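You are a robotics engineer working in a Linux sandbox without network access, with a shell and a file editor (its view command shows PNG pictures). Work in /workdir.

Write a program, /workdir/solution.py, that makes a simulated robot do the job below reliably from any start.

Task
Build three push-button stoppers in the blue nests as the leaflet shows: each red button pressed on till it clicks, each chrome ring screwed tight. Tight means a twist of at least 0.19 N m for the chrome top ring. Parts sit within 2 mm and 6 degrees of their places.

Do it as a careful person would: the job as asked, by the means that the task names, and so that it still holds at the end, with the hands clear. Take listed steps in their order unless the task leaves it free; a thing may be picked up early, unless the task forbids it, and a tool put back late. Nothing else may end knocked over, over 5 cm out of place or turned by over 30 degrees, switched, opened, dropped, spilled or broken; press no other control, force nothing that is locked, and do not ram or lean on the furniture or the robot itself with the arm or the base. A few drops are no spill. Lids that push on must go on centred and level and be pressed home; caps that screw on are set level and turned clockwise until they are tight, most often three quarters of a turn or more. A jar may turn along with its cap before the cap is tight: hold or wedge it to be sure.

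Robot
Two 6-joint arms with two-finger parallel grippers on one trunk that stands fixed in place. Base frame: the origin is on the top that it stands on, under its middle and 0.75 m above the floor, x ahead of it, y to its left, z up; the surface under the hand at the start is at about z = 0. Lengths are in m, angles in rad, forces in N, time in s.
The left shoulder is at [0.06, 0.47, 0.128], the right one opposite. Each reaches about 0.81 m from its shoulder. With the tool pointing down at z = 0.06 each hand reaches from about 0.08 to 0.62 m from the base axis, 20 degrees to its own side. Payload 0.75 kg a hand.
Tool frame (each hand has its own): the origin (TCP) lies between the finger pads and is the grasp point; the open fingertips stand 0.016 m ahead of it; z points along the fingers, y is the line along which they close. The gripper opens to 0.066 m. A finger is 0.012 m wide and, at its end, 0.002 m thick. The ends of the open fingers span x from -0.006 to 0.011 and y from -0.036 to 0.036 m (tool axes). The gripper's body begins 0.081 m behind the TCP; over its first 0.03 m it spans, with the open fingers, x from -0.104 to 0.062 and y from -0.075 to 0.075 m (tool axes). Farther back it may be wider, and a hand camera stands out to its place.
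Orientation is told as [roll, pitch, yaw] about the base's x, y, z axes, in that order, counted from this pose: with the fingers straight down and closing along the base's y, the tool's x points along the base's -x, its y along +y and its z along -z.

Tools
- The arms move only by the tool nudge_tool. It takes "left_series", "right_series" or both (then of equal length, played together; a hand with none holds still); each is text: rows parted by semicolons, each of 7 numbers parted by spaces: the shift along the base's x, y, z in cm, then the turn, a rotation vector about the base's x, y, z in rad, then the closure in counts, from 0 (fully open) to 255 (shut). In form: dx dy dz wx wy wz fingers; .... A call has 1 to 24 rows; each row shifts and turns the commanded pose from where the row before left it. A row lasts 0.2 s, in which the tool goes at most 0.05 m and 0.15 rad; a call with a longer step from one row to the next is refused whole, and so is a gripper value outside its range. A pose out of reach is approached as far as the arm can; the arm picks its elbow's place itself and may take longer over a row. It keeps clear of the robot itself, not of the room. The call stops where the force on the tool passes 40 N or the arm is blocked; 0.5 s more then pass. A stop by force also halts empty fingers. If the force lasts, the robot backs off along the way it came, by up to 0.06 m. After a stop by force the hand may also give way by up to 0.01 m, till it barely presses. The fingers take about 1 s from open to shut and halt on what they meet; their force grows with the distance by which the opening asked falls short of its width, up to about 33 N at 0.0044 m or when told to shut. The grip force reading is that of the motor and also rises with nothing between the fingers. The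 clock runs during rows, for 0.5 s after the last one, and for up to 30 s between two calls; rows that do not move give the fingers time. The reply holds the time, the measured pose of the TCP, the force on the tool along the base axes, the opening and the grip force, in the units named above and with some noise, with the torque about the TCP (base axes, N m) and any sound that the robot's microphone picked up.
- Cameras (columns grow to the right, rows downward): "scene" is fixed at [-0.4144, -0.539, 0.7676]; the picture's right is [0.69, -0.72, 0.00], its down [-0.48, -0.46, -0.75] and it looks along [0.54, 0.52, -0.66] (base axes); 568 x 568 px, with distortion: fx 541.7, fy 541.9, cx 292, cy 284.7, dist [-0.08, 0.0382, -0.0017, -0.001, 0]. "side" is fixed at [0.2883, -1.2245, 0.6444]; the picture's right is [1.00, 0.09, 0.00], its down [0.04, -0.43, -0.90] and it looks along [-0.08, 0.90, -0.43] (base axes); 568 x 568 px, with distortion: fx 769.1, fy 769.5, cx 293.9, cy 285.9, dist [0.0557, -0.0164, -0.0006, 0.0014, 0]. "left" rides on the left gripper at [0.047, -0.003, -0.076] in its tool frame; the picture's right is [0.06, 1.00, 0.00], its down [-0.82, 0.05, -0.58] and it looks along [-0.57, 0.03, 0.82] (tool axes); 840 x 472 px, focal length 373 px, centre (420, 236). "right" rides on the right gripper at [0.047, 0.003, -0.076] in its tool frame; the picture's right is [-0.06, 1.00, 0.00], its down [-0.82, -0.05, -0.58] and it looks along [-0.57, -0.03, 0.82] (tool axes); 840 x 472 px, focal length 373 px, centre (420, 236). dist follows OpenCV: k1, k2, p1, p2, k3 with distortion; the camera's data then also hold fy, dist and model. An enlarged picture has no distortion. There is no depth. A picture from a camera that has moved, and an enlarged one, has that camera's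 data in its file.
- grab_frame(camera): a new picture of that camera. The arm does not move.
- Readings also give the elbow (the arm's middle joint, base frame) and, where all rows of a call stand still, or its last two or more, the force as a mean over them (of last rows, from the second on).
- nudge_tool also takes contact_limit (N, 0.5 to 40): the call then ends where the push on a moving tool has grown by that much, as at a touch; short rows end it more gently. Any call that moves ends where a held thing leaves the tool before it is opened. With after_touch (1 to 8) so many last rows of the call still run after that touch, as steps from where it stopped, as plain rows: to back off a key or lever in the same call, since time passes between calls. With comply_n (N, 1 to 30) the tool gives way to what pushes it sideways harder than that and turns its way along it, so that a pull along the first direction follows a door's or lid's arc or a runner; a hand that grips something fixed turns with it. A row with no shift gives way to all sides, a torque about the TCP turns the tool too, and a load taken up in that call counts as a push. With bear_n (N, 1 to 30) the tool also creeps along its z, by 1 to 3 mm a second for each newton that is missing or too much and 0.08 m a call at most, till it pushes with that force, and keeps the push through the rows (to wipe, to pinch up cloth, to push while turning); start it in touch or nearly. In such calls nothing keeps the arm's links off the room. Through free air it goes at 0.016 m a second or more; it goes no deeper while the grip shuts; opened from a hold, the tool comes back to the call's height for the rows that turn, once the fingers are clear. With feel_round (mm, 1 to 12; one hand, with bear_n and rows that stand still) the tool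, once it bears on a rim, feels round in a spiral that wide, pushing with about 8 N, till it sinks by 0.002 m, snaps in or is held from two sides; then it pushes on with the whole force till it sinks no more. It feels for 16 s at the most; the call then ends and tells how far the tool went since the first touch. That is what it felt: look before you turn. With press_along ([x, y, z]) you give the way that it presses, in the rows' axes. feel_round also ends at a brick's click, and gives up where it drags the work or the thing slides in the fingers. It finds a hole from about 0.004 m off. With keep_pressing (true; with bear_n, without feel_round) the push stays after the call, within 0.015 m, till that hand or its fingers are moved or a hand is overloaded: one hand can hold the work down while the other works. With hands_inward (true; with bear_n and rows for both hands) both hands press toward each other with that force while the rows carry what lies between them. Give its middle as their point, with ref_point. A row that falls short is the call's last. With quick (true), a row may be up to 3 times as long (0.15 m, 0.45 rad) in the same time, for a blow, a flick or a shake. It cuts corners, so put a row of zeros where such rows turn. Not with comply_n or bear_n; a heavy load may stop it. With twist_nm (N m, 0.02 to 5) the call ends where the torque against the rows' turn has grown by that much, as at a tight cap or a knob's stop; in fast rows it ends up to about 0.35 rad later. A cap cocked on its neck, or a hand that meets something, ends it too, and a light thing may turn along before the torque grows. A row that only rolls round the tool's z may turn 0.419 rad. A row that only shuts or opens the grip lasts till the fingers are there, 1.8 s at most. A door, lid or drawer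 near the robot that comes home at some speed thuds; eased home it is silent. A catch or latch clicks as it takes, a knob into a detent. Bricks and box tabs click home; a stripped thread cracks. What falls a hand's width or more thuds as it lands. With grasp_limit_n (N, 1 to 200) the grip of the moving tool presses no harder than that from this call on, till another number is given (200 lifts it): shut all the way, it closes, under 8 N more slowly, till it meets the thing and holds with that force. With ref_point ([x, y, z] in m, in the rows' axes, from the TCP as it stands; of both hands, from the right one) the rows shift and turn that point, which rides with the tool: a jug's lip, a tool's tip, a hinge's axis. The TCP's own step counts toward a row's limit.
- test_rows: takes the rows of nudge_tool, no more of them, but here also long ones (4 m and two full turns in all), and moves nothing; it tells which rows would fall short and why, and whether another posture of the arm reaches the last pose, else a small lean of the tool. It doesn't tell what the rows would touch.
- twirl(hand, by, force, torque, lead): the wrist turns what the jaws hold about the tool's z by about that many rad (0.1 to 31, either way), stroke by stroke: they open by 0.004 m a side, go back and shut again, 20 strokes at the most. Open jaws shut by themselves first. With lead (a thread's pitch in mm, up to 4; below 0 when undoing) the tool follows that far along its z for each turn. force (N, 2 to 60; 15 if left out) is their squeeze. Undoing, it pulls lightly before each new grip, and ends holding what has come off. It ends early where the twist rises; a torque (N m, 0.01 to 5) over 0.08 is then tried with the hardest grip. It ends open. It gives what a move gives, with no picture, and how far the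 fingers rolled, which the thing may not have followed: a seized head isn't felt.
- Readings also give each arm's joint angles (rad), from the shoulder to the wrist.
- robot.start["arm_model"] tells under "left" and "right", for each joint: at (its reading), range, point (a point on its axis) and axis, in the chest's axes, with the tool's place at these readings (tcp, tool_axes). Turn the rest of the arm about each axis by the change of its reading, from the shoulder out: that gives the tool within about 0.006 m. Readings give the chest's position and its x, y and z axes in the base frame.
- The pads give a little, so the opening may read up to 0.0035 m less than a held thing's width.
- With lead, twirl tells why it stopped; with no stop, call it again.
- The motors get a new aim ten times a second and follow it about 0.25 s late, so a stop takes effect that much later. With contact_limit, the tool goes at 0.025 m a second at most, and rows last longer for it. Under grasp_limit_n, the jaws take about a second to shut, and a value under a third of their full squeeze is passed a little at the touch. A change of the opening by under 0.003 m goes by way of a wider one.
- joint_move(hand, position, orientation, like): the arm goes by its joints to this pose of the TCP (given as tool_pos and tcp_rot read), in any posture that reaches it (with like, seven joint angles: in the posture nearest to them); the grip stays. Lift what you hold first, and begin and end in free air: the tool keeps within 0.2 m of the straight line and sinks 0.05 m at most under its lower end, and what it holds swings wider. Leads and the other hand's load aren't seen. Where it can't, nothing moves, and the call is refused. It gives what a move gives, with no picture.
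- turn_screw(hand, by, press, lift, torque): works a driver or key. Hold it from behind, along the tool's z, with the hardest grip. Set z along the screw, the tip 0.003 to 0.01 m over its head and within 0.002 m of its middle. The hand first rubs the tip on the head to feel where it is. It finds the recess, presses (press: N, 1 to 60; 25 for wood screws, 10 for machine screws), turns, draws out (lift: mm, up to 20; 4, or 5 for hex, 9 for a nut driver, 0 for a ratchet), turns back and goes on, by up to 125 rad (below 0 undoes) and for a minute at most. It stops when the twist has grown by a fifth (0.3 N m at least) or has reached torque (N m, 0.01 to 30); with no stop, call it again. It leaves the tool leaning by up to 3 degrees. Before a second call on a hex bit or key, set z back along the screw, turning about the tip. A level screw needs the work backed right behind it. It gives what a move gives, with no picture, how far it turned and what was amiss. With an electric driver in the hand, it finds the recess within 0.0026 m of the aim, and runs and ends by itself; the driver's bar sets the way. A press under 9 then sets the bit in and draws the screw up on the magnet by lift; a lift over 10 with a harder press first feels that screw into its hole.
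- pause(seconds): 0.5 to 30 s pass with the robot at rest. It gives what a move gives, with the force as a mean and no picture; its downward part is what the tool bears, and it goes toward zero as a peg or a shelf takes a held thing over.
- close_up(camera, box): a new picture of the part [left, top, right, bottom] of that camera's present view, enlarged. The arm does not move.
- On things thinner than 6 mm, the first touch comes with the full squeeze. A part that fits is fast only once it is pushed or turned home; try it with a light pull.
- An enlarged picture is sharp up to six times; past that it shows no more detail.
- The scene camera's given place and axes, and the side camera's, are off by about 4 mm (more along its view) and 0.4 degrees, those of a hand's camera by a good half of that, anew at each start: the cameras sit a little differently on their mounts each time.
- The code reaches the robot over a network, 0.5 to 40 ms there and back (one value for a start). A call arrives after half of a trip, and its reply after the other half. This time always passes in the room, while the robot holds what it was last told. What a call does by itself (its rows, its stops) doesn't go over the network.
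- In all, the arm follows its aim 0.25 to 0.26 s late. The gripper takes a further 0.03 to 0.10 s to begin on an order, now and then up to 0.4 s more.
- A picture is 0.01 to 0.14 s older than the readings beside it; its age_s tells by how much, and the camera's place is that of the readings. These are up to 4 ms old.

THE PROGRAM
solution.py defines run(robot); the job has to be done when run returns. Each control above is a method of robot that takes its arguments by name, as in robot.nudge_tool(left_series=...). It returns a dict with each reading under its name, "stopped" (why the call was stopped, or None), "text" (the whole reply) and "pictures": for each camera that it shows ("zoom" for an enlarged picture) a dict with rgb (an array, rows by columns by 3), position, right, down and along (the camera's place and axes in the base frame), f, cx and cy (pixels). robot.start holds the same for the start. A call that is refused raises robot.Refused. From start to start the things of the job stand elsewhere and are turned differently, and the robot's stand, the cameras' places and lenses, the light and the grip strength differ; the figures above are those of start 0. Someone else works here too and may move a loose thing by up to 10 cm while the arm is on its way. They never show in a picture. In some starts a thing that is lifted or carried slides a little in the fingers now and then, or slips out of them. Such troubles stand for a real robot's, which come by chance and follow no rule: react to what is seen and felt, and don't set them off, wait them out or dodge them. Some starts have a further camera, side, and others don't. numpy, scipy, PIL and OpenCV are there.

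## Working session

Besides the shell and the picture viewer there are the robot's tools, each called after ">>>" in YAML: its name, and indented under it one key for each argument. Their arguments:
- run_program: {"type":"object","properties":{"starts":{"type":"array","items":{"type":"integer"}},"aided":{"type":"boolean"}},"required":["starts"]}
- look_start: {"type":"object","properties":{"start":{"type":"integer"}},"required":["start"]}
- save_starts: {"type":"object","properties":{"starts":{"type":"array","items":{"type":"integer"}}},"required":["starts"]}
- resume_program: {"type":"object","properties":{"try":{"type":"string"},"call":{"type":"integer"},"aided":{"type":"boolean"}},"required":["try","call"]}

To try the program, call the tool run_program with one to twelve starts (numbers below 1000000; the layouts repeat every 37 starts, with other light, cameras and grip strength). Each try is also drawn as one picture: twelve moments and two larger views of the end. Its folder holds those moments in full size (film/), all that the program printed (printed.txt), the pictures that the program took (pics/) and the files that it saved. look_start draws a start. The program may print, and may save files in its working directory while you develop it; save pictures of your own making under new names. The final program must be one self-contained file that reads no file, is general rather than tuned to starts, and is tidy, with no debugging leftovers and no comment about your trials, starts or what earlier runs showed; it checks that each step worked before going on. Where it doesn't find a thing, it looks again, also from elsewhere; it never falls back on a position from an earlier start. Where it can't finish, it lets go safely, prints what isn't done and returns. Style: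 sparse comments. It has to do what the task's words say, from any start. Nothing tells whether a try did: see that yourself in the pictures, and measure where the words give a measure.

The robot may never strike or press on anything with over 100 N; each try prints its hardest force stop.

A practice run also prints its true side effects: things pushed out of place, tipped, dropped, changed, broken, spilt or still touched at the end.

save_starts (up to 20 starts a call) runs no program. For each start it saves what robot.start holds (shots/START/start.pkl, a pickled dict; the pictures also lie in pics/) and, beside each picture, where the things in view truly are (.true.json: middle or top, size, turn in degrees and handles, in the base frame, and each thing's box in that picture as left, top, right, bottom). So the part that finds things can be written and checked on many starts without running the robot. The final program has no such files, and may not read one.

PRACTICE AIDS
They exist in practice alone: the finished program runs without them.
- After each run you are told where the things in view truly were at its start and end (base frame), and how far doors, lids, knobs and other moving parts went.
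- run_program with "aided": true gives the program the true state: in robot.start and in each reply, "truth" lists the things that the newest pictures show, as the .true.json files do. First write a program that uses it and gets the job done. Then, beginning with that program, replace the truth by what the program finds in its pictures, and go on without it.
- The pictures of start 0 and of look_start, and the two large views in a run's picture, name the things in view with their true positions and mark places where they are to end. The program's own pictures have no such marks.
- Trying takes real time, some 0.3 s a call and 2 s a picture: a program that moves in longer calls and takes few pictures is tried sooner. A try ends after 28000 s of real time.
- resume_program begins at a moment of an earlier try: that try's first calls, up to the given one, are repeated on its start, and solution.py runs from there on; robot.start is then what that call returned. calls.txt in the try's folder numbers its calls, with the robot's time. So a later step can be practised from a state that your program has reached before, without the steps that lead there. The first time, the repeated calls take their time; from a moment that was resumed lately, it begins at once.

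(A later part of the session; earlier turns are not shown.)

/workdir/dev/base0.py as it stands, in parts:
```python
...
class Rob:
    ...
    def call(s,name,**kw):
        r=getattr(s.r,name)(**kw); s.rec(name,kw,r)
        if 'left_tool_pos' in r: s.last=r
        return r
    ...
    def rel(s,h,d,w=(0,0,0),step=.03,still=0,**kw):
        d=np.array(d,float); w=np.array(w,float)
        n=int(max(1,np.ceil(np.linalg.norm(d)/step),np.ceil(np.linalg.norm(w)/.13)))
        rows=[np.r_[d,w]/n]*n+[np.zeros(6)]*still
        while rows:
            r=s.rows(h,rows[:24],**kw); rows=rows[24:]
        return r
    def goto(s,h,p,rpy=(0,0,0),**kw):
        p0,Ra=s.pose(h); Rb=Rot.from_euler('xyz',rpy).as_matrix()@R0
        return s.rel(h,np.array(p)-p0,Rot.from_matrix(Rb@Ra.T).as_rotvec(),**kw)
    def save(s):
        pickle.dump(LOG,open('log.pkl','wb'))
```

View /workdir/runs/004_start0/pics/088_left.png

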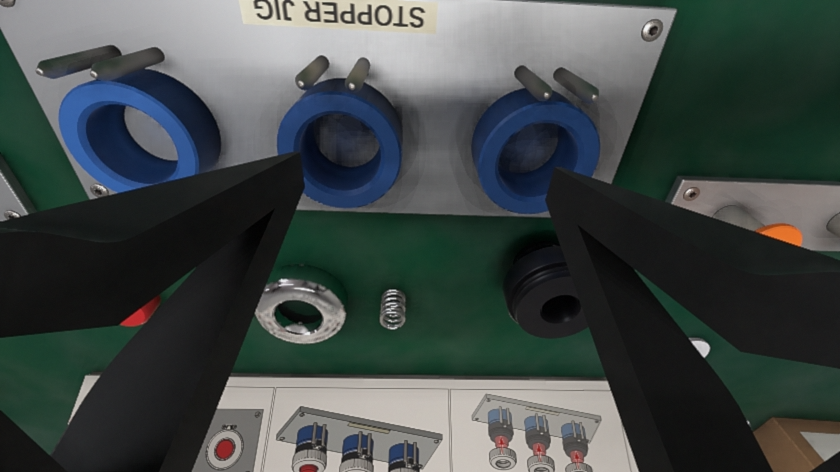

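```bash
cd /workdir; cat > dev/k0.py <<'EOF'
import numpy as np,pickle
from scipy.spatial.transform import Rotation as Rot
np.set_printoptions(precision=4,suppress=True,linewidth=160)
for i in (0,1,3,7):
  s=pickle.load(open(f'/workdir/shots/{i}/start.pkl','rb'))
  for h in ('left','right'):
    m=s['arm_model'][h]; idx=[0,1,3,4,5,6]
    at=np.array(m['at'])[idx]; P=np.array(m['point'])[idx]; A=np.array(m['axis'])[idx]
    tcp=np.array(m['tcp']); T=np.array(m['tool_axes']).T
    for j in range(5,-1,-1):
        R=Rot.from_rotvec(-at[j]*A[j]/np.linalg.norm(A[j])).as_matrix()
        P[j+1:]=(P[j+1:]-P[j])@R.T+P[j]; A[j+1:]=A[j+1:]@R.T; tcp=R@(tcp-P[j])+P[j]; T=R@T
    print(i,h,P.ravel(),tcp)
    if i==0: print(A.ravel(),T.ravel())
EOF
python3 dev/k0.py
```

```text
0 left [ 0.06    0.47   -0.048   0.06    0.47    0.      0.1195  0.47    0.3     0.1195  0.47    0.5001  0.1194  0.47    0.6001  0.1194  0.47    0.7049] [0.1194 0.47   0.7999]
[ 0.      0.     -1.     -0.      1.      0.     -0.      1.     -0.      0.0001 -0.     -1.     -0.0001  1.      0.      0.0001  0.     -1.    ] [ 1.      0.0007 -0.0009 -0.0008  1.      0.      0.0008 -0.      1.    ]
0 right [ 0.06   -0.47   -0.048   0.06   -0.47    0.      0.1196 -0.47    0.3     0.1196 -0.47    0.5     0.1196 -0.47    0.6     0.1196 -0.47    0.7048] [ 0.1195 -0.47    0.7998]
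[ 0.      0.      1.     -0.0001  1.      0.     -0.0001  1.     -0.      0.0001 -0.      1.      0.      1.      0.      0.      0.      1.    ] [ 1.     -0.0007 -0.0008  0.0007  1.     -0.      0.0008  0.      1.    ]
1 left [ 0.06    0.47   -0.048   0.06    0.47    0.      0.1196  0.47    0.3     0.1196  0.47    0.5     0.1196  0.47    0.6     0.1197  0.47    0.7047] [0.1195 0.4699 0.7997]
1 right [ 0.06   -0.47   -0.048   0.06   -0.47    0.      0.1195 -0.47    0.3     0.1194 -0.47    0.5001  0.1195 -0.47    0.6001  0.1195 -0.47    0.7048] [ 0.1195 -0.47    0.7998]
3 left [ 0.06    0.47   -0.048   0.06    0.47   -0.      0.1196  0.47    0.3     0.1195  0.47    0.5     0.1195  0.47    0.5999  0.1195  0.47    0.7047] [0.1194 0.47   0.7997]
3 right [ 0.06   -0.47   -0.048   0.06   -0.47    0.      0.1195 -0.47    0.3     0.1195 -0.47    0.5     0.1194 -0.47    0.6     0.1193 -0.47    0.7048] [ 0.1192 -0.47    0.7998]
7 left [ 0.06    0.47   -0.048   0.06    0.47    0.      0.1195  0.47    0.3001  0.1196  0.47    0.5001  0.1195  0.47    0.6001  0.1195  0.47    0.7049] [0.1194 0.47   0.7999]
7 right [ 0.06   -0.47   -0.048   0.06   -0.47    0.      0.1195 -0.47    0.3     0.1195 -0.47    0.5001  0.1195 -0.4699  0.6     0.1195 -0.47    0.7047] [ 0.1193 -0.47    0.7997]
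```

```bash
cd /workdir; cat > dev/kin.py <<'EOF'
import numpy as np
from scipy.spatial.transform import Rotation as Rot
R0=np.diag([-1.,1,-1])
SH={'left':np.array([.06,.47,.128]),'right':np.array([.06,-.47,.128])}
SG={'left':np.array([-1,1,1,-1,1,-1.]),'right':np.ones(6)}
def rz(a): c,s=np.cos(a),np.sin(a); return np.array([[c,-s,0],[s,c,0],[0,0,1]])
def ry(a): c,s=np.cos(a),np.sin(a); return np.array([[c,0,s],[0,1,0],[-s,0,c]])
LINK=np.array([[0,0,0],[.05955,0,.3],[0,0,.2],[0,0,.1],[0,0,.1048],[0,0,.095]])
def chain(h,q):
    q=q*SG[h]; p=SH[h].copy(); R=np.eye(3); P=[];A=[]
    for j in range(6):
        P.append(p); A.append(R[:,2 if j in(0,3,5) else 1]*SG[h][j])
        R=R@(rz if j in(0,3,5) else ry)(q[j]); p=p+R@LINK[j]
    return p,R,np.array(P),np.array(A)
def fk(h,q): return chain(h,q)[:2]
def jac(h,q):
    p,R,P,A=chain(h,q); return np.r_[np.cross(A,p-P).T,A.T]
def ik(h,p,R,q):
    q=np.array(q,float)
    for i in range(30):
        a,B=fk(h,q); e=np.r_[p-a,Rot.from_matrix(R@B.T).as_rotvec()]
        q=q+np.clip(np.linalg.solve(jac(h,q),e),-.3,.3)
        if np.abs(e).max()<1e-8: break
    return q
def rd(d,h):
    return np.array(d[h+'_tool_pos']), Rot.from_euler('xyz',d[h+'_tcp_rot']).as_matrix()@R0, np.array(d[h+'_joint angles'])[[0,1,3,4,5,6]]
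EOF
cat > dev/a1.py <<'EOF'
import sys,pickle; sys.path.insert(0,'/workdir/dev')
from kin import *
np.set_printoptions(precision=1,suppress=True,linewidth=160)
L=pickle.load(open('/workdir/runs/004_start0/log.pkl','rb'))
h='left'
pc,Rc,q=rd(L[0][2],h); out=[];res=[]
for n,kw,d in L[1:]:
    if h+'_series' not in kw: continue
    for r in kw[h+'_series'].split(';'):
        v=np.array(r.split(),float); pc=pc+v[:3]/100; Rc=Rot.from_rotvec(v[3:6]).as_matrix()@Rc
    p,R,q=rd(d,h); qm=ik(h,p,R,q); qc=ik(h,pc,Rc,q)
    a,B=fk(h,q); res.append(np.r_[a-p,Rot.from_matrix(R@B.T).as_rotvec()])
    J=jac(h,q); tau=J.T@np.r_[d[h+'_contact_force'],d[h+'_ft_torque']]
    out.append(np.r_[(qc-qm)*1000,tau])
out=np.array(out); print(np.mean(res,0)*1000,np.std(res,0)*1000)
print(out[::3])
print(out.min(0),out.max(0))
for j in range(6): print(j,np.polyfit(out[:,j]/1000,out[:,6+j],1),np.corrcoef(out[:,j],out[:,6+j])[0,1].round(2))
EOF
python3 dev/a1.py
```

```text
[-0.1 -0.  -0.1  0.1 -1.1  0.9] [0.3 0.2 0.4 1.1 1.  0.9]
[[  0.9  22.2 -30.7   5.4   4.9   5.   -0.7   2.1   5.1  -0.2   3.4  -0. ]
 [ -0.6  18.3 -24.6   6.4   6.2   3.3  -0.5   1.2   4.2  -0.1   3.1   0. ]
 [ -5.2  20.3 -26.6   6.1  10.4  -3.1  -0.    1.1   4.4   0.1   3.    0.1]
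 [ -4.8  21.8 -30.3   5.1  15.4  -2.5  -0.3   1.3   4.3  -0.    2.8   0.1]
 [  1.4  12.4 -15.3   5.8   7.9   4.6  -0.6  -0.7  -0.1  -0.2   0.2  -0. ]
 [  0.6   6.9 -13.4   5.5   6.2   4.7  -0.5  -1.8  -3.3  -0.2  -1.6  -0. ]
 [ -0.6   0.1 -10.6   6.    5.    3.5  -0.1  -1.6  -3.5   0.   -1.8  -0. ]
 [  0.1  -8.6  -9.2   6.6   3.    4.   -0.4  -1.4  -4.2  -0.1  -2.5  -0. ]
 [ -5.6   0.9 -24.5   6.1  10.8  -2.6   0.1   0.7   0.    0.1  -0.3   0.1]
 [ -5.9   7.5 -29.9   5.7  14.8  -3.9   0.1   1.9   3.9   0.1   2.2   0.1]
 [ -5.4 -14.5  -8.    6.    4.3  -1.5   0.   -1.4  -4.8   0.   -3.    0. ]
 [ -4.8 -22.4 -10.3   5.6   3.   -2.9   0.1  -0.4  -4.8   0.1  -3.4   0. ]
 [ -1.   -0.2 -30.1   6.7  13.6   0.8  -0.    2.4   3.5   0.    1.4  -0. ]
 [ -0.3  20.6 -27.7   7.1  14.6   3.6  -0.2   2.3   5.5  -0.    3.2  -0. ]
 [ -0.9  20.8 -29.4   7.8  14.1   3.   -0.2   1.7   5.2  -0.    3.3  -0. ]
 [ -0.4  20.5 -29.8   7.2  16.8   3.6  -0.6   1.3   5.   -0.2   3.4  -0. ]
 [ -3.6  -2.4 -11.8   6.6   6.8   0.4   0.5  -1.6  -3.7   0.2  -2.1  -0. ]
 [ -5.2 -23.2  -9.8   6.7   5.6  -3.3   0.3  -0.9  -5.1   0.2  -3.6   0. ]
 [ -4.6 -25.2 -23.1   6.9  13.7  -1.6   0.3   3.    1.    0.2  -0.9   0. ]
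 [ -4.7 -22.5 -25.8   7.8  14.   -2.8   0.2   3.6   2.3   0.1  -0.2   0.1]
 [ -4.2 -19.1 -12.4   6.1   6.2  -1.1  -0.5  -1.   -4.9  -0.3  -3.4  -0. ]
 [ -3.8 -14.8 -11.2   6.5   6.   -1.9   0.5  -1.7  -4.8   0.2  -2.9  -0. ]
 [ -4.   -9.9 -12.3   7.5   5.6  -2.3  -0.2  -0.8  -4.2  -0.   -2.8  -0. ]
 [ -3.6  -6.1  -8.8   7.    3.4  -2.    0.3  -1.7  -4.1   0.2  -2.3   0. ]
 [ -3.6  -8.9 -24.9   6.5  13.7  -0.9  -0.1   2.5   2.3   0.    0.4   0. ]
 [ -4.1 -11.5 -24.5   7.1  14.1  -1.3  -0.3   3.    3.   -0.1   0.8   0. ]]
[ -6.5 -25.2 -33.1   4.8   2.1  -4.8  -0.7  -2.1  -5.2  -0.3  -3.6  -0.1] [ 1.4 23.7 -6.5  8.1 17.7  5.   0.5  3.6  5.5  0.3  3.5  0.1]
0 [-86.5  -0.3] -0.68
1 [18.6  0.5] 0.18
2 [-438.5   -8.5] -0.95
3 [ 9.9 -0. ] 0.06
4 [350.4  -3.4] 0.66
5 [-9.3  0. ] -0.77
```

```bash
cd /workdir; cat dev/kin.py dev/base0.py > solution.py; cat >> solution.py <<'EOF'
def run(robot):
    R=Rob(robot); t0=time.time()
    cmd={h:rd(robot.start,h)[:2] for h in SH}
    def cmove(h,p,Rm,still=3,step=.04):
        p0,Ra=cmd[h]; r=R.rel(h,p-p0,Rot.from_matrix(Rm@Ra.T).as_rotvec(),still=still,step=step); cmd[h]=(p,Rm)
        if r['stopped']: print('STOP',r['stopped'])
    E=lambda *a:Rot.from_euler('xyz',a).as_matrix()@R0
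    for h,o,s in (('left','right',1),('right','left',-1)):
        cmove(o,np.array([.25,-.42*s,.25]),E(0,0,0))
        poses=[([.25,0,.16],(0,0,0)),([.25,0.04*s,.13],(0,0,.7)),([.25,-0.04*s,.14],(0,0,-.7)),([.18,0.0,.2],(0,-.2,0)),([.28,0.15*s,.25],(-.4*s,0,0)),([.28,0.0,.25],(0,.1,0)),([.27,0.25*s,.2],(0,0,-1.3*s)),([.33,0.1*s,.16],(0,0,-2.2*s)),([.2,0.1*s,.18],(0,0,0))]
        for p,e in poses:
            cmove(h,np.array(p),E(*e),still=0)
            q=ik(h,np.array(p),E(*e),rd(R.last,h)[2])
            sg=np.array([1,1,-1,1,1,1.])
            for k in (-1,1):
                cmove(h,*fk(h,q+k*.04*sg),still=0)
                cmove(h,*fk(h,q-k*.01*sg),still=4,step=.01)
                R.call('grab_frame',camera=h)
        print(time.time()-t0,R.last['time_s'])
    R.save()
EOF
```

```text
(no output)
```

>>> run_program:
  starts: [0,1,4]

```text
start 0: the program ran to its end; ended at 147 s after 128 calls; force stops 0; side effects: none; picture: runs/005_start0/film.png
truly, at the start (base frame, m): white stopper valve middle [0.085, -0.021, 0.031], turned 144.0 degrees; orange valve gasket middle [0.265, 0.32, 0.036], turned -90.0 degrees; black stopper body middle [0.286, 0.462, 0.021], turned -46.0 degrees; small steel spring middle [0.499, -0.355, 0.011], turned -7.0 degrees; white stopper valve middle [0.082, 0.137, 0.031], turned 79.0 degrees; orange valve gasket middle [0.265, 0.25, 0.036], turned -90.0 degrees; black stopper body middle [-0.014, 0.164, 0.021], turned -70.0 degrees; small steel spring middle [0.338, -0.008, 0.011], turned 24.0 degrees; white stopper valve middle [0.389, 0.219, 0.031], turned -71.0 degrees; orange valve gasket middle [0.265, 0.18, 0.036], turned -90.0 degrees; black stopper body middle [0.302, 0.086, 0.021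], turned -132.0 degrees; small steel spring middle [0.065, -0.075, 0.011], turned -24.0 degrees; red push button middle [0.089, -0.14, 0.008], turned 68.0 degrees; chrome top ring middle [0.34, -0.066, 0.01], turned 171.0 degrees; red push button middle [0.157, -0.226, 0.008], turned -167.0 degrees; chrome top ring middle [0.428, -0.355, 0.01], turned 9.0 degrees
truly, at the end (base frame, m): white stopper valve middle [0.085, -0.021, 0.031], turned 144.0 degrees; orange valve gasket middle [0.265, 0.32, 0.036], turned -90.0 degrees; black stopper body middle [0.286, 0.462, 0.021], turned -46.0 degrees; small steel spring middle [0.499, -0.355, 0.011], turned -7.0 degrees; white stopper valve middle [0.082, 0.137, 0.031], turned 79.0 degrees; orange valve gasket middle [0.265, 0.25, 0.036], turned -90.0 degrees; black stopper body middle [-0.014, 0.164, 0.021], turned -70.0 degrees; small steel spring middle [0.338, -0.008, 0.011], turned 24.0 degrees; white stopper valve middle [0.389, 0.219, 0.031], turned -71.0 degrees; orange valve gasket middle [0.265, 0.18, 0.036], turned -90.0 degrees; black stopper body middle [0.302, 0.086, 0.021], turned -132.0 degrees; small steel spring middle [0.065, -0.075, 0.011], turned -24.0 degrees; red push button middle [0.089, -0.14, 0.008], turned 68.0 degrees; chrome top ring middle [0.34, -0.066, 0.01], turned 171.0 degrees; red push button middle [0.157, -0.226, 0.008], turned -167.0 degrees; chrome top ring middle [0.428, -0.355, 0.01], turned 9.0 degrees
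54.58194041252136 72.7
108.14535117149353 147.2

start 1: the program ran to its end; ended at 150 s after 128 calls; force stops 0; side effects: none; picture: runs/005_start1/film.png
truly, at the start (base frame, m): white stopper valve middle [0.278, 0.446, 0.031], turned -67.0 degrees; orange valve gasket middle [0.315, 0.32, 0.036], turned -90.0 degrees; black stopper body middle [0.184, 0.261, 0.021], turned 69.0 degrees; small steel spring middle [0.311, -0.395, 0.017], turned -164.0 degrees; white stopper valve middle [0.091, 0.037, 0.031], turned 1.0 degrees; orange valve gasket middle [0.315, 0.25, 0.036], turned -90.0 degrees; black stopper body middle [0.407, 0.094, 0.021], turned -65.0 degrees; small steel spring middle [0.412, -0.019, 0.011], turned -179.0 degrees; white stopper valve middle [0.431, -0.085, 0.031], turned -116.0 degrees; orange valve gasket middle [0.315, 0.18, 0.036], turned -90.0 degrees; black stopper body middle [0.469, 0.309, 0.021], turned 134.0 degrees; small steel spring middle [0.12, -0.076, 0.011], turned 153.0 degrees; red push button middle [0.159, 0.047, 0.008], turned -164.0 degrees; chrome top ring middle [0.381, -0.44, 0.01], turned -120.0 degrees; red push button middle [0.345, -0.07, 0.008], turned -34.0 degrees; chrome top ring middle [0.435, -0.303, 0.01], turned -118.0 degrees
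truly, at the end (base frame, m): white stopper valve middle [0.278, 0.446, 0.031], turned -67.0 degrees; orange valve gasket middle [0.315, 0.32, 0.036], turned -90.0 degrees; black stopper body middle [0.184, 0.261, 0.021], turned 69.0 degrees; small steel spring middle [0.311, -0.395, 0.017], turned -164.0 degrees; white stopper valve middle [0.091, 0.037, 0.031], turned 1.0 degrees; orange valve gasket middle [0.315, 0.25, 0.036], turned -90.0 degrees; black stopper body middle [0.407, 0.094, 0.021], turned -65.0 degrees; small steel spring middle [0.412, -0.019, 0.011], turned -179.0 degrees; white stopper valve middle [0.431, -0.085, 0.031], turned -116.0 degrees; orange valve gasket middle [0.315, 0.18, 0.036], turned -90.0 degrees; black stopper body middle [0.469, 0.309, 0.021], turned 134.0 degrees; small steel spring middle [0.12, -0.076, 0.011], turned 153.0 degrees; red push button middle [0.159, 0.047, 0.008], turned -164.0 degrees; chrome top ring middle [0.381, -0.44, 0.01], turned -120.0 degrees; red push button middle [0.345, -0.07, 0.008], turned -34.0 degrees; chrome top ring middle [0.435, -0.303, 0.01], turned -118.0 degrees
56.14668679237366 74.7
110.67632603645325 149.8

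start 4: the program ran to its end; ended at 153 s after 128 calls; force stops 0; side effects: none; picture: runs/005_start4/film.png
truly, at the start (base frame, m): white stopper valve middle [0.428, 0.376, 0.031], turned -66.0 degrees; orange valve gasket middle [0.365, 0.42, 0.036], turned -90.0 degrees; black stopper body middle [0.44, 0.531, 0.021], turned -112.0 degrees; small steel spring middle [0.426, -0.375, 0.011], turned 6.0 degrees; white stopper valve middle [0.323, 0.546, 0.031], turned -35.0 degrees; orange valve gasket middle [0.365, 0.35, 0.036], turned -90.0 degrees; black stopper body middle [0.234, 0.25, 0.021], turned 97.0 degrees; small steel spring middle [0.193, -0.061, 0.011], turned 7.0 degrees; white stopper valve middle [0.43, 0.281, 0.031], turned -21.0 degrees; orange valve gasket middle [0.365, 0.28, 0.036], turned -90.0 degrees; black stopper body middle [0.19, 0.083, 0.021], turned -60.0 degrees; small steel spring middle [0.573, -0.215, 0.011], turned -69.0 degrees; red push button middle [0.47, -0.007, 0.008], turned -139.0 degrees; chrome top ring middle [0.208, -0.155, 0.01], turned -133.0 degrees; red push button middle [0.292, -0.142, 0.008], turned 131.0 degrees; chrome top ring middle [0.14, -0.343, 0.01], turned -87.0 degrees
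truly, at the end (base frame, m): white stopper valve middle [0.428, 0.376, 0.031], turned -66.0 degrees; orange valve gasket middle [0.365, 0.42, 0.036], turned -90.0 degrees; black stopper body middle [0.44, 0.531, 0.021], turned -112.0 degrees; small steel spring middle [0.426, -0.375, 0.011], turned 6.0 degrees; white stopper valve middle [0.323, 0.546, 0.031], turned -35.0 degrees; orange valve gasket middle [0.365, 0.35, 0.036], turned -90.0 degrees; black stopper body middle [0.234, 0.25, 0.021], turned 97.0 degrees; small steel spring middle [0.193, -0.061, 0.011], turned 7.0 degrees; white stopper valve middle [0.43, 0.281, 0.031], turned -21.0 degrees; orange valve gasket middle [0.365, 0.28, 0.036], turned -90.0 degrees; black stopper body middle [0.19, 0.083, 0.021], turned -60.0 degrees; small steel spring middle [0.573, -0.215, 0.011], turned -69.0 degrees; red push button middle [0.47, -0.007, 0.008], turned -139.0 degrees; chrome top ring middle [0.208, -0.155, 0.01], turned -133.0 degrees; red push button middle [0.292, -0.142, 0.008], turned 131.0 degrees; chrome top ring middle [0.14, -0.343, 0.01], turned -87.0 degrees
55.70279622077942 76.5
110.12147784233093 153.0
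```

```bash
cd /workdir; ls runs; cat > dev/a2.py <<'EOF'
import sys,pickle; sys.path.insert(0,'/workdir/dev')
from kin import *
np.set_printoptions(precision=1,suppress=True,linewidth=160)
for run in sys.argv[1:]:
  L=pickle.load(open(run+'/log.pkl','rb'))
  for h in SH:
    pc,Rc,q=rd(L[0][2],h); out=[]; Q=[]
    for n,kw,d in L[1:]:
        if h+'_series' in kw:
            for r in kw[h+'_series'].split(';'):
                v=np.array(r.split(),float); pc=pc+v[:3]/100; Rc=Rot.from_rotvec(v[3:6]).as_matrix()@Rc
            p,R,q=rd(d,h); qm=ik(h,p,R,q); qc=ik(h,pc,Rc,q)
        if kw.get('camera')==h: out.append((qc-qm)*1000); Q.append(qm)
    out=np.array(out); print(run,h)
    print(np.c_[(out[::2]-out[1::2])/2,(out[::2]+out[1::2])/2,np.array(Q)[::2][:,:3]*57.3][::2])
EOF
python3 dev/a2.py runs/005_start0 runs/00*_start1 runs/00*_start4
```

```text
002_start0
003_start0
004_start0
005_start0
005_start1
005_start4
runs/005_start0 left
[[  2.   19.6  -3.5   2.7   1.2   5.1  -1.9  -6.4 -13.2   6.4   6.6  -1.   68.6  31.2  57.7]
 [  3.1  25.   -9.2   0.1   7.7   2.5   3.3 -10.6 -11.6  -7.5   2.4   4.2  69.8  42.   42.7]
 [  3.4  16.7  -8.7   0.9   6.4   1.1   3.6  -3.3   6.2   2.5  -8.4  -3.5  47.9  -6.3  95.4]
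 [  0.8  15.2  -7.6   4.4   4.9   1.2  58.   12.5  -1.8 -46.1 -36.   62.1  43.5 -11.1 106.6]
 [  3.2  18.1  -7.2   1.    3.1   4.6   9.2  46.3 -60.1   5.1  34.    8.4  69.1   4.3  93.1]]
runs/005_start0 right
[[  2.6  20.6  -8.2   3.2   6.2   1.6  -2.5  -7.8 -13.3   6.8   7.   -3.5  68.6  31.2  58. ]
 [  1.7  22.8  -7.    4.4   2.5   4.   -7.4 -21.   10.1  19.3 -12.1  -6.1  70.5  42.7  41.3]
 [  1.6  14.4  -6.4   4.2   4.6  -1.8   2.1  -0.5   2.1   1.1  -1.9  -7.   48.1  -6.4  95.5]
 [  3.2  14.4  -7.6   2.5   4.9   2.8  60.3  15.2  -6.9 -45.7 -30.6  63.7  43.3 -11.2 106.9]
 [  2.6  17.5  -9.    4.3   6.7   3.5   8.3  48.6 -62.4   7.9  36.4  11.2  69.2   4.3  93.3]]
runs/005_start1 left
[[  2.9  20.   -4.2   0.8   3.4   1.   -3.1  -6.5 -14.1   8.1   8.8  -1.2  68.6  31.2  57.8]
 [  2.1  17.1   5.    1.5  -3.4   2.1   1.1 -18.1   6.4  -6.3  -4.7   1.4  70.   42.9  40.9]
 [  0.9  16.2  -9.8   4.9   8.4  -0.3   0.9  -6.2   7.5   1.1  -3.2  -5.5  48.2  -6.1  95.4]
 [  0.1  19.4 -10.    5.9   3.5  -0.8  56.5   8.2   3.4 -44.  -39.4  56.3  43.7 -11.1 106.4]
 [  3.9  15.2  -3.7   0.8   0.2   4.2  13.3  45.2 -52.7   3.3  29.3  13.8  68.9   4.6  92.5]]
runs/005_start1 right
[[  1.7  24.3 -15.9   3.3  11.3  -1.3  -1.8   2.4 -16.5   6.    6.3  -2.7  68.6  30.4  58.6]
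 [  0.3  17.5  -2.9   3.7   1.8   3.  -10.1  -8.9   0.7  20.2 -15.1  -9.2  70.7  42.3  41.6]
 [  4.5  16.6  -9.6   1.7   2.    1.4   4.5   1.   11.4   0.3 -12.3  -4.2  47.8  -6.6  95.2]
 [ -1.   17.9 -11.6   6.6   4.6   1.   70.8  24.   -1.8 -59.2 -51.5  77.6  42.9 -11.9 106.8]
 [  3.1  16.8  -8.1   2.8   2.1   4.2  11.   77.8 -79.4   5.6  37.9  14.5  69.    2.6  94.2]]
runs/005_start4 left
[[  3.4  22.4 -11.    3.3   8.2   3.4  -3.2 -12.4 -15.4   5.7   6.9  -3.2  68.6  31.4  58.3]
 [  1.7  19.1   0.7   3.9   1.    3.6  -1.7 -10.7 -21.5   0.1  11.   -3.2  70.1  42.3  42.7]
 [  2.9  17.3  -6.7   4.4   1.6   0.9  -1.4  -7.6   2.8   6.2  -6.9  -7.9  48.2  -6.1  95.5]
 [ -0.6  12.3  -5.9   2.3   4.8  -0.9  48.1  13.9 -13.8 -34.9 -21.6  54.6  44.2 -11.  107.2]
 [  1.8  17.5  -7.5   3.8   7.7   3.7   7.7  32.2 -49.2   4.3  25.7   8.   69.3   5.2  92.5]]
runs/005_start4 right
[[  4.2  24.1 -13.1   2.7   9.    1.1  -1.4   2.6  -9.7   2.7   0.7  -0.5  68.4  30.4  58.1]
 [  2.4  24.9 -12.    2.5   4.4   1.9  -7.9  -8.1   2.3  17.  -10.3  -4.3  70.5  41.8  42.1]
 [  2.   18.2 -13.1   1.    9.    0.7   5.5   4.   15.6  -3.9 -19.8  -5.4  47.9  -6.8  95.2]
 [  0.   17.2 -10.5   4.8   5.   -0.8  70.4  21.2   8.5 -58.2 -62.2  73.4  42.9 -11.7 106.2]
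 [ -0.   13.   -3.    4.2   0.4   0.7  10.1  66.  -64.8   0.4  31.9  12.2  69.3   3.5  93.1]]
```

```bash
cd /workdir; cat > dev/a3.py <<'EOF'
import sys,pickle; sys.path.insert(0,'/workdir/dev')
from kin import *
np.set_printoptions(precision=1,suppress=True,linewidth=160)
L=pickle.load(open(sys.argv[1]+'/log.pkl','rb'))
h='left'
pc,Rc,q=rd(L[0][2],h); 
for n,kw,d in L[1:]:
    if h+'_series' in kw:
        rows=kw[h+'_series'].split(';')
        for r in rows:
            v=np.array(r.split(),float); pc=pc+v[:3]/100; Rc=Rot.from_rotvec(v[3:6]).as_matrix()@Rc
        p,R,q=rd(d,h)
        x=[l for l in d['text'].split('\n') if ':' not in l or not l.startswith(('left','right','time','chest'))]
        print(len(rows),d['time_s'],(p-pc)*1000,Rot.from_matrix(R@Rc.T).as_rotvec()*1000,x)
EOF
python3 dev/a3.py runs/005_start0 | head -46
```

```text
5 4.1 [1.5 5.  1.6] [ 4. -3.  3.] []
1 4.8 [ -0.4  -0.9 -13.7] [27.   9.   3.7] []
8 7.0 [1.  2.6 1.7] [ -0.7 -10.   -3.8] []
1 7.7 [1.9 3.5 1. ] [  1.8 -13.1  -3. ] []
8 9.8 [ -1.2  -0.3 -16.1] [29.4  8.1  2.1] []
6 11.6 [ -1.    0.4 -12.4] [ 45.7   2.9 -11.5] []
1 12.3 [ -1.8  -0.8 -12.1] [44.4  7.9  3.2] []
8 14.4 [-0.3  3.1  2.5] [  6.3 -18.9   1.3] []
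1 15.2 [0.3 4.3 3.4] [  9.6 -21.5  -4.4] []
8 17.3 [ -1.3   1.  -11.8] [38.2  3.2  3.2] []
11 20.0 [1.3 2.6 1.5] [-7.9  1.4  9. ] []
1 20.7 [ -2.   -0.7 -13.2] [19.6 17.3  2.5] []
8 22.8 [1.3 2.3 1.6] [-6.1  5.7 -0.8] []
1 23.6 [2.5 3.  1.2] [-3.6  2.  -2.7] []
8 25.7 [ -1.8   0.7 -20.1] [37.6 22.7 -2. ] []
6 27.4 [  1.6  -4.7 -12.9] [18.7  0.9 -8.2] []
1 28.2 [ -2.4  -3.9 -12.1] [30.6  3.5  0.8] []
8 30.3 [0.8 1.9 3.2] [ -1.1 -12.5  -0.1] []
1 31.0 [1.5 2.7 3.1] [ -0.2 -13.2  -2.3] []
8 33.1 [ -0.7  -2.6 -12.8] [31.3  0.5 -7.3] []
5 34.7 [ 3.5 -3.7 -3.7] [16.1  3.1  5. ] []
1 35.4 [ 1.7 -2.9 -3.8] [11.5 21.4 -0.8] []
7 37.3 [1.1 3.8 4. ] [-4.4 -7.7  8.7] []
1 38.1 [0.8 3.7 4.3] [ -3.5 -11.7   6.1] []
7 40.0 [ 1.7 -1.6 -3.3] [15.3 13.9  0.7] []
4 41.7 [ 1.7 11.5  1.9] [-31.8 -18.    4.9] []
1 42.5 [  0.8   5.8 -14.9] [-0.7  4.8 -1.6] []
8 44.6 [ 2.  11.7 -0. ] [-20.3 -13.5   5.3] []
1 45.3 [ 2.7 11.9  4.4] [-28.9 -20.9   4.3] []
8 47.4 [  0.9   7.7 -10.9] [ 0.1  0.9 -0.4] []
10 50.0 [0.8 8.6 1.1] [-10.1  62.5   2.2] []
1 50.7 [0.1 8.8 1.4] [-11.4  62.6  -6. ] []
7 52.6 [-0.5 13.7  5.9] [-22.2  37.9  -1.1] []
1 53.4 [-0.3 15.1  5.3] [-23.6  33.5  -1.8] []
7 55.3 [0.3 9.5 1.1] [-10.9  61.8   1.2] []
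7 57.2 [-1.9 14.7  3.7] [16.8 50.7  9.6] []
1 58.0 [-0.4 10.7 -7.6] [35.9 75.4  1.7] []
8 60.1 [-0.4 13.8  3.5] [19.3 53.1 -4.7] []
1 60.9 [ 0.5 14.6  3.5] [16.9 47.8 -7.2] []
8 63.0 [-0.3  9.9 -9.7] [44.7 75.6 -1.8] []
17 67.0 [ 3.5  8.2 -3.7] [-10.1  -7.   -7. ] []
1 67.7 [-0.3  8.3 -3.7] [-1.8 -0.9 -3.8] []
8 69.8 [ 1.5 13.4  5.1] [-30.  -17.8  -1.1] []
1 70.5 [ 2.  13.6  4.8] [-28.5 -21.4  -3.8] []
8 72.7 [-0.   8.6 -4.7] [-4.3 -6.1  1.2] []
12 75.6 [ 1.9 10.1  3. ] [-35.1   7.    0.1] []
```

```bash
cd /workdir; python3 - <<'EOF'
import pickle
L=pickle.load(open('runs/005_start0/log.pkl','rb'))
keys=set()
for n,kw,d in L[1:]:
    keys|=set(d.keys())
    if 'left_series' in kw and 32<d['time_s']<45: print(d['time_s'],d['left_joint angles'],d['left_tool_pos'],d['left_tcp_rot'],kw['left_series'][:60],[l for l in d['text'].split('\n')][16:-2])
print(keys)
EOF
```

```text
33.1 [1.396, 0.445, 0.0, 1.087, -0.213, 1.595, 1.379] [0.1858, -0.0005, 0.1894] [0.026, -0.211, -0.014] 0.82586 0.23603 0.27656 -0.00794 -0.01423 -0.00128 0;0.82586 ['right_gripper_force: 0.1', 'right_joint angles: [0.248, -0.536, 0.0, 1.981, 0.009, 1.695, 0.255]', 'right_elbow: [-0.0394, -0.4959, 0.4173]', "left joints allow a turn about the tool's z of: [4.363, -1.571]"]
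34.7 [0.838, -0.082, 0.0, 1.655, 0.265, 1.288, 0.805] [0.2835, 0.1463, 0.2463] [-0.384, 0.003, 0.005] 1.86932 2.95811 0.95516 -0.07851 0.04178 -0.00835 0;1.86932  ['right_elbow: [-0.0394, -0.4959, 0.4173]', "left joints allow a turn about the tool's z of: [3.84, -2.269]"]
35.4 [0.791, -0.122, 0.0, 1.695, 0.244, 1.258, 0.752] [0.2968, 0.165, 0.2475] [-0.388, -0.05, 0.012] 1.50877 1.79225 0.12894 0.00075 -0.07118 0.01350 0 ['right_elbow: [-0.0394, -0.4959, 0.4173]', "left joints allow a turn about the tool's z of: [3.665, -2.269]"]
37.3 [0.836, -0.11, 0.0, 1.665, 0.284, 1.297, 0.805] [0.2771, 0.1494, 0.2537] [-0.404, 0.01, 0.005] -0.63473 -0.74255 -0.05294 -0.00006 0.02964 -0.00570 0;-0.63 ['right_gripper_force: 0.0', 'right_joint angles: [0.246, -0.538, 0.0, 1.981, 0.009, 1.696, 0.255]', 'right_elbow: [-0.0394, -0.4959, 0.4173]', "left joints allow a turn about the tool's z of: [3.84, -2.094]"]
38.1 [0.869, -0.08, 0.0, 1.634, 0.309, 1.326, 0.836] [0.2646, 0.1366, 0.2532] [-0.4, 0.059, -0.009] -1.22800 -1.27307 -0.08394 0.00343 0.05302 -0.01142 0 ['right_elbow: [-0.0394, -0.4959, 0.4173]', "left joints allow a turn about the tool's z of: [3.84, -2.094]"]
40.0 [0.822, -0.096, 0.0, 1.667, 0.267, 1.29, 0.785] [0.2856, 0.1528, 0.247] [-0.385, -0.004, 0.004] 0.67055 0.71636 0.04822 -0.00142 -0.02951 0.00617 0;0.67055  ['right_gripper_force: 0.0', 'right_joint angles: [0.246, -0.538, 0.0, 1.981, 0.009, 1.696, 0.253]', 'right_elbow: [-0.0394, -0.4959, 0.4173]', "left joints allow a turn about the tool's z of: [3.84, -2.269]"]
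41.7 [1.086, 0.744, 0.0, 0.333, 0.101, 2.073, 1.136] [0.2817, 0.0115, 0.2519] [-0.032, 0.082, 0.002] -0.09706 -3.86016 -0.00771 0.09999 0.02922 -0.00498 0;-0.097 ['right_joint angles: [0.246, -0.538, 0.0, 1.981, 0.009, 1.696, 0.253]', 'right_elbow: [-0.0394, -0.4959, 0.4173]', "left joints allow a turn about the tool's z of: [4.189, -1.92]"]
42.5 [1.049, 0.597, 0.0, 0.625, 0.049, 1.892, 1.07] [0.3039, 0.0274, 0.2459] [-0.047, 0.024, 0.005] 2.30845 2.16291 1.07750 -0.04593 -0.08094 0.00939 0 ['right_elbow: [-0.0394, -0.4959, 0.4173]', "left joints allow a turn about the tool's z of: [4.014, -1.92]"]
44.6 [1.096, 0.595, 0.0, 0.618, 0.086, 1.925, 1.11] [0.2743, 0.0189, 0.249] [-0.04, 0.068, -0.015] -0.76952 -0.36039 -0.29386 0.00670 0.01562 -0.00670 0;-0.769 ['right_gripper_force: 0.0', 'right_joint angles: [0.246, -0.538, 0.0, 1.981, 0.01, 1.696, 0.253]', 'right_elbow: [-0.0394, -0.4959, 0.4173]', "left joints allow a turn about the tool's z of: [4.014, -1.92]"]
{'left_joint angles', 'left_tcp_rot', 'chest axes', 'right_ft_torque', 'left_contact_force', 'right_gripper_force', 'chest position', 'right_contact_force', 'left_grip_width', 'stopped', "left joints allow a turn about the tool's z of", "right joints allow a turn about the tool's z of", 'pictures', 'right_tcp_rot', 'left_mean force', 'right_grip_width', 'time_s', 'left_elbow', 'text', 'right_mean force', 'right hand out of reach, approached as far as the arm can', 'left hand out of reach, approached as far as the arm can', 'taken', 'right_joint angles', 'left_ft_torque', 'right_elbow', 'right_tool_pos', 'left_gripper_force', 'left_tool_pos'}
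```

```bash
cd /workdir; cat > dev/cam0.py <<'EOF'
import numpy as np, cv2, json, pickle
class Cam:
    def __init__(s,p):
        s.rgb=p.get('rgb'); s.p=np.array(p['position'],float); R=np.array([p['right'],p['down'],p['along']],float).T
        u,_,v=np.linalg.svd(R); s.R=u@v
        s.K=np.array([[p['f'],0,p['cx']],[0,p.get('fy',p['f']),p['cy']],[0,0,1.]]); s.d=np.array(p.get('dist',[0]*5),float)
    def proj(s,X):
        c=(np.asarray(X,float).reshape(-1,3)-s.p)@s.R
        return cv2.projectPoints(c,np.zeros(3),np.zeros(3),s.K,s.d)[0].reshape(-1,2)
    def ray(s,uv):
        n=cv2.undistortPoints(np.asarray(uv,float).reshape(-1,1,2),s.K,s.d).reshape(-1,2)
        return np.c_[n,np.ones(len(n))]@s.R.T
    def plane(s,uv,z):
        r=s.ray(uv); return s.p+r*((z-s.p[2])/r[:,2])[:,None]
def load(f):
    p=json.load(open(f+'.json')); p['rgb']=cv2.imread(f+'.png')[:,:,::-1].copy(); return Cam(p)
EOF
python3 - <<'EOF'
import sys; sys.path.insert(0,'dev')
from cam0 import *
np.set_printoptions(precision=3,suppress=True,linewidth=200)
for i in range(20):
    s=pickle.load(open(f'shots/{i}/start.pkl','rb'))
    for cn in ('scene','side'):
        c=Cam(s['pictures'][cn]); im=c.rgb.astype(float)
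        m=((im[...,2]>1.5*im[...,0]+5)&(im[...,2]>1.15*im[...,1])).astype(np.uint8)
        gx,gy=np.meshgrid(np.arange(.1,.45,.002),np.arange(-.2,.2,.002),indexing='ij')
        uv=c.proj(np.c_[gx.ravel(),gy.ravel(),np.full(gx.size,.02)]).reshape(*gx.shape,2).astype(np.float32)
        t=cv2.remap(m,uv[...,0],uv[...,1],0)
        pts=np.c_[gx[t>0],gy[t>0]]
        if len(pts): print(i,cn,np.median(pts,0),np.percentile(pts,[1,99],axis=0).mean(0),np.ptp(np.percentile(pts,[1,99],axis=0),axis=0),end=' | ')
    print()
EOF
```

```text
0 scene [ 0.224 -0.01 ] [ 0.223 -0.013] [0.066 0.23 ] | 0 side [ 0.228 -0.014] [ 0.227 -0.016] [0.05 0.26] | 
1 scene [ 0.28  -0.012] [ 0.278 -0.015] [0.056 0.246] | 1 side [ 0.276 -0.04 ] [ 0.274 -0.041] [0.052 0.218] | 
2 scene [0.32  0.044] [0.318 0.044] [0.048 0.276] | 2 side [0.318 0.09 ] [0.326 0.027] [0.052 0.214] | 
3 scene [0.28  0.082] [0.279 0.079] [0.058 0.23 ] | 3 side [0.28  0.068] [0.28  0.066] [0.048 0.26 ] | 
4 scene [0.338 0.072] [0.338 0.071] [0.048 0.246] | 4 side [0.324 0.082] [0.324 0.059] [0.072 0.238] | 
5 scene [0.314 0.09 ] [0.314 0.032] [0.052 0.216] | 5 side [0.326 0.038] [0.326 0.034] [0.052 0.276] | 
6 scene [0.272 0.086] [0.27  0.081] [0.056 0.226] | 6 side [0.288 0.078] [0.287 0.076] [0.074 0.24 ] | 
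7 scene [0.306 0.032] [0.305 0.025] [0.054 0.23 ] | 7 side [0.338 0.084] [0.337 0.047] [0.074 0.226] | 
8 scene [0.224 0.076] [0.317 0.07 ] [0.242 0.224] | 8 side [0.234 0.082] [0.234 0.081] [0.08 0.23] | 
9 scene [0.324 0.036] [0.319 0.018] [0.046 0.216] | 9 side [0.328 0.036] [0.327 0.033] [0.05  0.278] | 
10 scene [0.322 0.06 ] [0.321 0.056] [0.054 0.28 ] | 10 side [0.338 0.05 ] [0.335 0.04 ] [0.102 0.276] | 
11 scene [ 0.254 -0.02 ] [ 0.252 -0.022] [0.052 0.248] | 11 side [ 0.282 -0.088] [ 0.279 -0.067] [0.066 0.166] | 
12 scene [0.32 0.04] [0.317 0.039] [0.054 0.245] | 12 side [0.34  0.058] [0.338 0.057] [0.072 0.278] | 
13 scene [ 0.326 -0.06 ] [ 0.326 -0.049] [0.056 0.138] | 13 side [0.322 0.028] [0.321 0.025] [0.058 0.274] | 
14 scene [0.268 0.084] [0.27  0.074] [0.056 0.221] | 14 side [0.274 0.064] [0.275 0.062] [0.054 0.268] | 
15 scene [ 0.22  -0.036] [ 0.3   -0.036] [0.234 0.233] | 15 side [ 0.232 -0.022] [ 0.23  -0.024] [0.072 0.252] | 
16 scene [0.282 0.086] [0.282 0.081] [0.056 0.23 ] | 16 side [0.278 0.072] [0.276 0.071] [0.084 0.25 ] | 
17 scene [ 0.282 -0.03 ] [ 0.283 -0.029] [0.07 0.23] | 17 side [ 0.274 -0.014] [ 0.272 -0.017] [0.052 0.266] | 
18 scene [0.324 0.074] [0.324 0.062] [0.056 0.144] | 18 side [0.328 0.034] [0.329 0.033] [0.054 0.274] | 
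19 scene [0.334 0.012] [0.334 0.01 ] [0.048 0.24 ] | 19 side [0.338 0.032] [0.336 0.029] [0.068 0.266] | 
```

```bash
cd /workdir; cat > dev/up.py <<'EOF'
import sys,cv2,numpy as np
f=sys.argv[1]; l,t,r,b=map(int,sys.argv[2:6]); k=float(sys.argv[6]); g=float(sys.argv[7]) if len(sys.argv)>7 else 1
im=cv2.imread(f)[t:b,l:r]; im=(255*(im/255.)**g).astype(np.uint8)
cv2.imwrite('/workdir/v/m.png',cv2.resize(im,None,fx=k,fy=k,interpolation=cv2.INTER_CUBIC))
EOF
python3 - <<'EOF'
import sys; sys.path.insert(0,'dev')
from cam0 import *
np.set_printoptions(precision=4,suppress=True,linewidth=200)
c=load('runs/002_start0/pics/003_zoom')
print(c.plane([[96,450],[345,462]],0))
for z in (.008,.01): print(c.plane([[96,431],[345,443],[157,142],[366,149],[116,420],[326,430],[171,147],[349,154]],z))
for z in (.03,.032,.034): print(z,c.plane([[248,322],[261,229],[272,146],[185,320],[312,324],[202,321],[296,324]],z))
print(c.plane([[247,406],[169,384],[186,285],[203,198]],.008))
EOF
cat dev/kin.py dev/base0.py > solution.py; cat >> solution.py <<'EOF'
def run(robot):
    R=Rob(robot)
    def cu(h,*bs):
        R.call('grab_frame',camera=h)
    R.goto('right',[.25,-.4,.25])
    R.goto('left',[.25,.3,.25])
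    c=robot.start['pictures']['side']
    def at(cn,X,half):
        import cv2
        c=robot.start['pictures'][cn]; v=np.array(X)-c['position']; z=v@c['along']
        u,w=c['cx']+c['f']*(v@c['right'])/z,c['cy']+c['f']*(v@c['down'])/z
        R.call('close_up',camera=cn,box=[int(u-half),int(w-half),int(u+half),int(w+half)])
    for t in robot.start['truth']:
        if t['name'].split()[-1] in ('body',): at('scene',t['centre'],40)
    for y in (-.05,.03,.11): at('scene',[.32,y,.03],47); at('side',[.32,y,.03],47)
    for t in robot.start['truth'][:4]+robot.start['truth'][12:14]: at('scene',t['centre'],40)
    R.save()
EOF
```

```text
[[ 0.1714 -0.1597  0.    ]
 [ 0.2705 -0.1596  0.    ]]
[[ 0.1713 -0.1584  0.008 ]
 [ 0.2702 -0.1584  0.008 ]
 [ 0.1718  0.1107  0.008 ]
 [ 0.2709  0.1123  0.008 ]
 [ 0.1784 -0.1491  0.008 ]
 [ 0.2623 -0.149   0.008 ]
 [ 0.1789  0.1058  0.008 ]
 [ 0.2631  0.1061  0.008 ]]
[[ 0.1717 -0.1617  0.01  ]
 [ 0.2702 -0.1617  0.01  ]
 [ 0.1722  0.1065  0.01  ]
 [ 0.271   0.1081  0.01  ]
 [ 0.1787 -0.1525  0.01  ]
 [ 0.2624 -0.1524  0.01  ]
 [ 0.1793  0.1017  0.01  ]
 [ 0.2632  0.1019  0.01  ]]
0.03 [[ 0.2281 -0.1029  0.03  ]
 [ 0.2285 -0.0187  0.03  ]
 [ 0.2286  0.0652  0.03  ]
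 [ 0.2023 -0.1036  0.03  ]
 [ 0.2542 -0.1022  0.03  ]
 [ 0.2093 -0.1038  0.03  ]
 [ 0.2477 -0.1028  0.03  ]]
0.032 [[ 0.2282 -0.1066  0.032 ]
 [ 0.2287 -0.0227  0.032 ]
 [ 0.2288  0.061   0.032 ]
 [ 0.2025 -0.1073  0.032 ]
 [ 0.2543 -0.1058  0.032 ]
 [ 0.2095 -0.1075  0.032 ]
 [ 0.2478 -0.1064  0.032 ]]
0.034 [[ 0.2284 -0.1102  0.034 ]
 [ 0.2289 -0.0266  0.034 ]
 [ 0.229   0.0568  0.034 ]
 [ 0.2028 -0.1109  0.034 ]
 [ 0.2544 -0.1095  0.034 ]
 [ 0.2098 -0.1111  0.034 ]
 [ 0.2479 -0.1101  0.034 ]]
[[ 0.2299 -0.1331  0.008 ]
 [ 0.197  -0.1183  0.008 ]
 [ 0.1971 -0.032   0.008 ]
 [ 0.1981  0.0532  0.008 ]]
```

>>> run_program:
  starts: [2]
  aided: true

```text
start 2: the program ran to its end; ended at 5 s after 17 calls; force stops 0; side effects: none; picture: runs/006_start2/film.png
truly, at the start (base frame, m): white stopper valve middle [0.224, 0.453, 0.031], turned 172.0 degrees; orange valve gasket middle [0.365, 0.37, 0.036], turned -90.0 degrees; black stopper body middle [0.13, 0.1, 0.021], turned 37.0 degrees; small steel spring middle [0.46, 0.138, 0.011], turned 22.0 degrees; white stopper valve middle [0.442, 0.445, 0.031], turned 59.0 degrees; orange valve gasket middle [0.365, 0.3, 0.036], turned -90.0 degrees; black stopper body middle [0.235, 0.332, 0.021], turned -111.0 degrees; small steel spring middle [0.285, -0.159, 0.011], turned 170.0 degrees; white stopper valve middle [0.432, 0.086, 0.031], turned -170.0 degrees; orange valve gasket middle [0.365, 0.23, 0.036], turned -90.0 degrees; black stopper body middle [0.498, 0.356, 0.021], turned -15.0 degrees; small steel spring middle [0.254, -0.2, 0.011], turned 10.0 degrees; red push button middle [0.437, -0.139, 0.008], turned 141.0 degrees; chrome top ring middle [0.438, 0.022, 0.01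], turned 84.0 degrees; red push button middle [0.362, -0.439, 0.008], turned 3.0 degrees; chrome top ring middle [0.11, -0.076, 0.01], turned 41.0 degrees
truly, at the end (base frame, m): white stopper valve middle [0.224, 0.453, 0.031], turned 172.0 degrees; orange valve gasket middle [0.365, 0.37, 0.036], turned -90.0 degrees; black stopper body middle [0.13, 0.1, 0.021], turned 37.0 degrees; small steel spring middle [0.46, 0.138, 0.011], turned 22.0 degrees; white stopper valve middle [0.442, 0.445, 0.031], turned 59.0 degrees; orange valve gasket middle [0.365, 0.3, 0.036], turned -90.0 degrees; black stopper body middle [0.235, 0.332, 0.021], turned -111.0 degrees; small steel spring middle [0.285, -0.159, 0.011], turned 170.0 degrees; white stopper valve middle [0.432, 0.086, 0.031], turned -170.0 degrees; orange valve gasket middle [0.365, 0.23, 0.036], turned -90.0 degrees; black stopper body middle [0.498, 0.356, 0.021], turned -15.0 degrees; small steel spring middle [0.254, -0.2, 0.011], turned 10.0 degrees; red push button middle [0.437, -0.139, 0.008], turned 141.0 degrees; chrome top ring middle [0.438, 0.022, 0.01], turned 84.0 degrees; red push button middle [0.362, -0.439, 0.008], turned 3.0 degrees; chrome top ring middle [0.11, -0.076, 0.01], turned 41.0 degrees
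```

```bash
cd /workdir; cat > dev/mont.py <<'EOF'
import sys,cv2,numpy as np
# mont.py cols scale gamma files...
cols=int(sys.argv[1]); k=float(sys.argv[2]); g=float(sys.argv[3]); fs=sys.argv[4:]
ims=[]
for f in fs:
    im=cv2.imread(f); im=(255*(im/255.)**g).astype(np.uint8); im=cv2.resize(im,None,fx=k,fy=k,interpolation=cv2.INTER_AREA)
    cv2.putText(im,f.split('/')[-1][:-4],(3,12),0,.45,(0,255,255)); ims.append(im)
h=max(i.shape[0] for i in ims); w=max(i.shape[1] for i in ims)
W=np.zeros((h*((len(ims)+cols-1)//cols),w*cols,3),np.uint8)
for i,im in enumerate(ims): W[h*(i//cols):h*(i//cols)+im.shape[0],w*(i%cols):w*(i%cols)+im.shape[1]]=im
cv2.imwrite('/workdir/v/m.png',W)
EOF
python3 dev/mont.py 5 .7 .7 runs/006_start2/pics/*zoom.png
```

```text
(no output)
```

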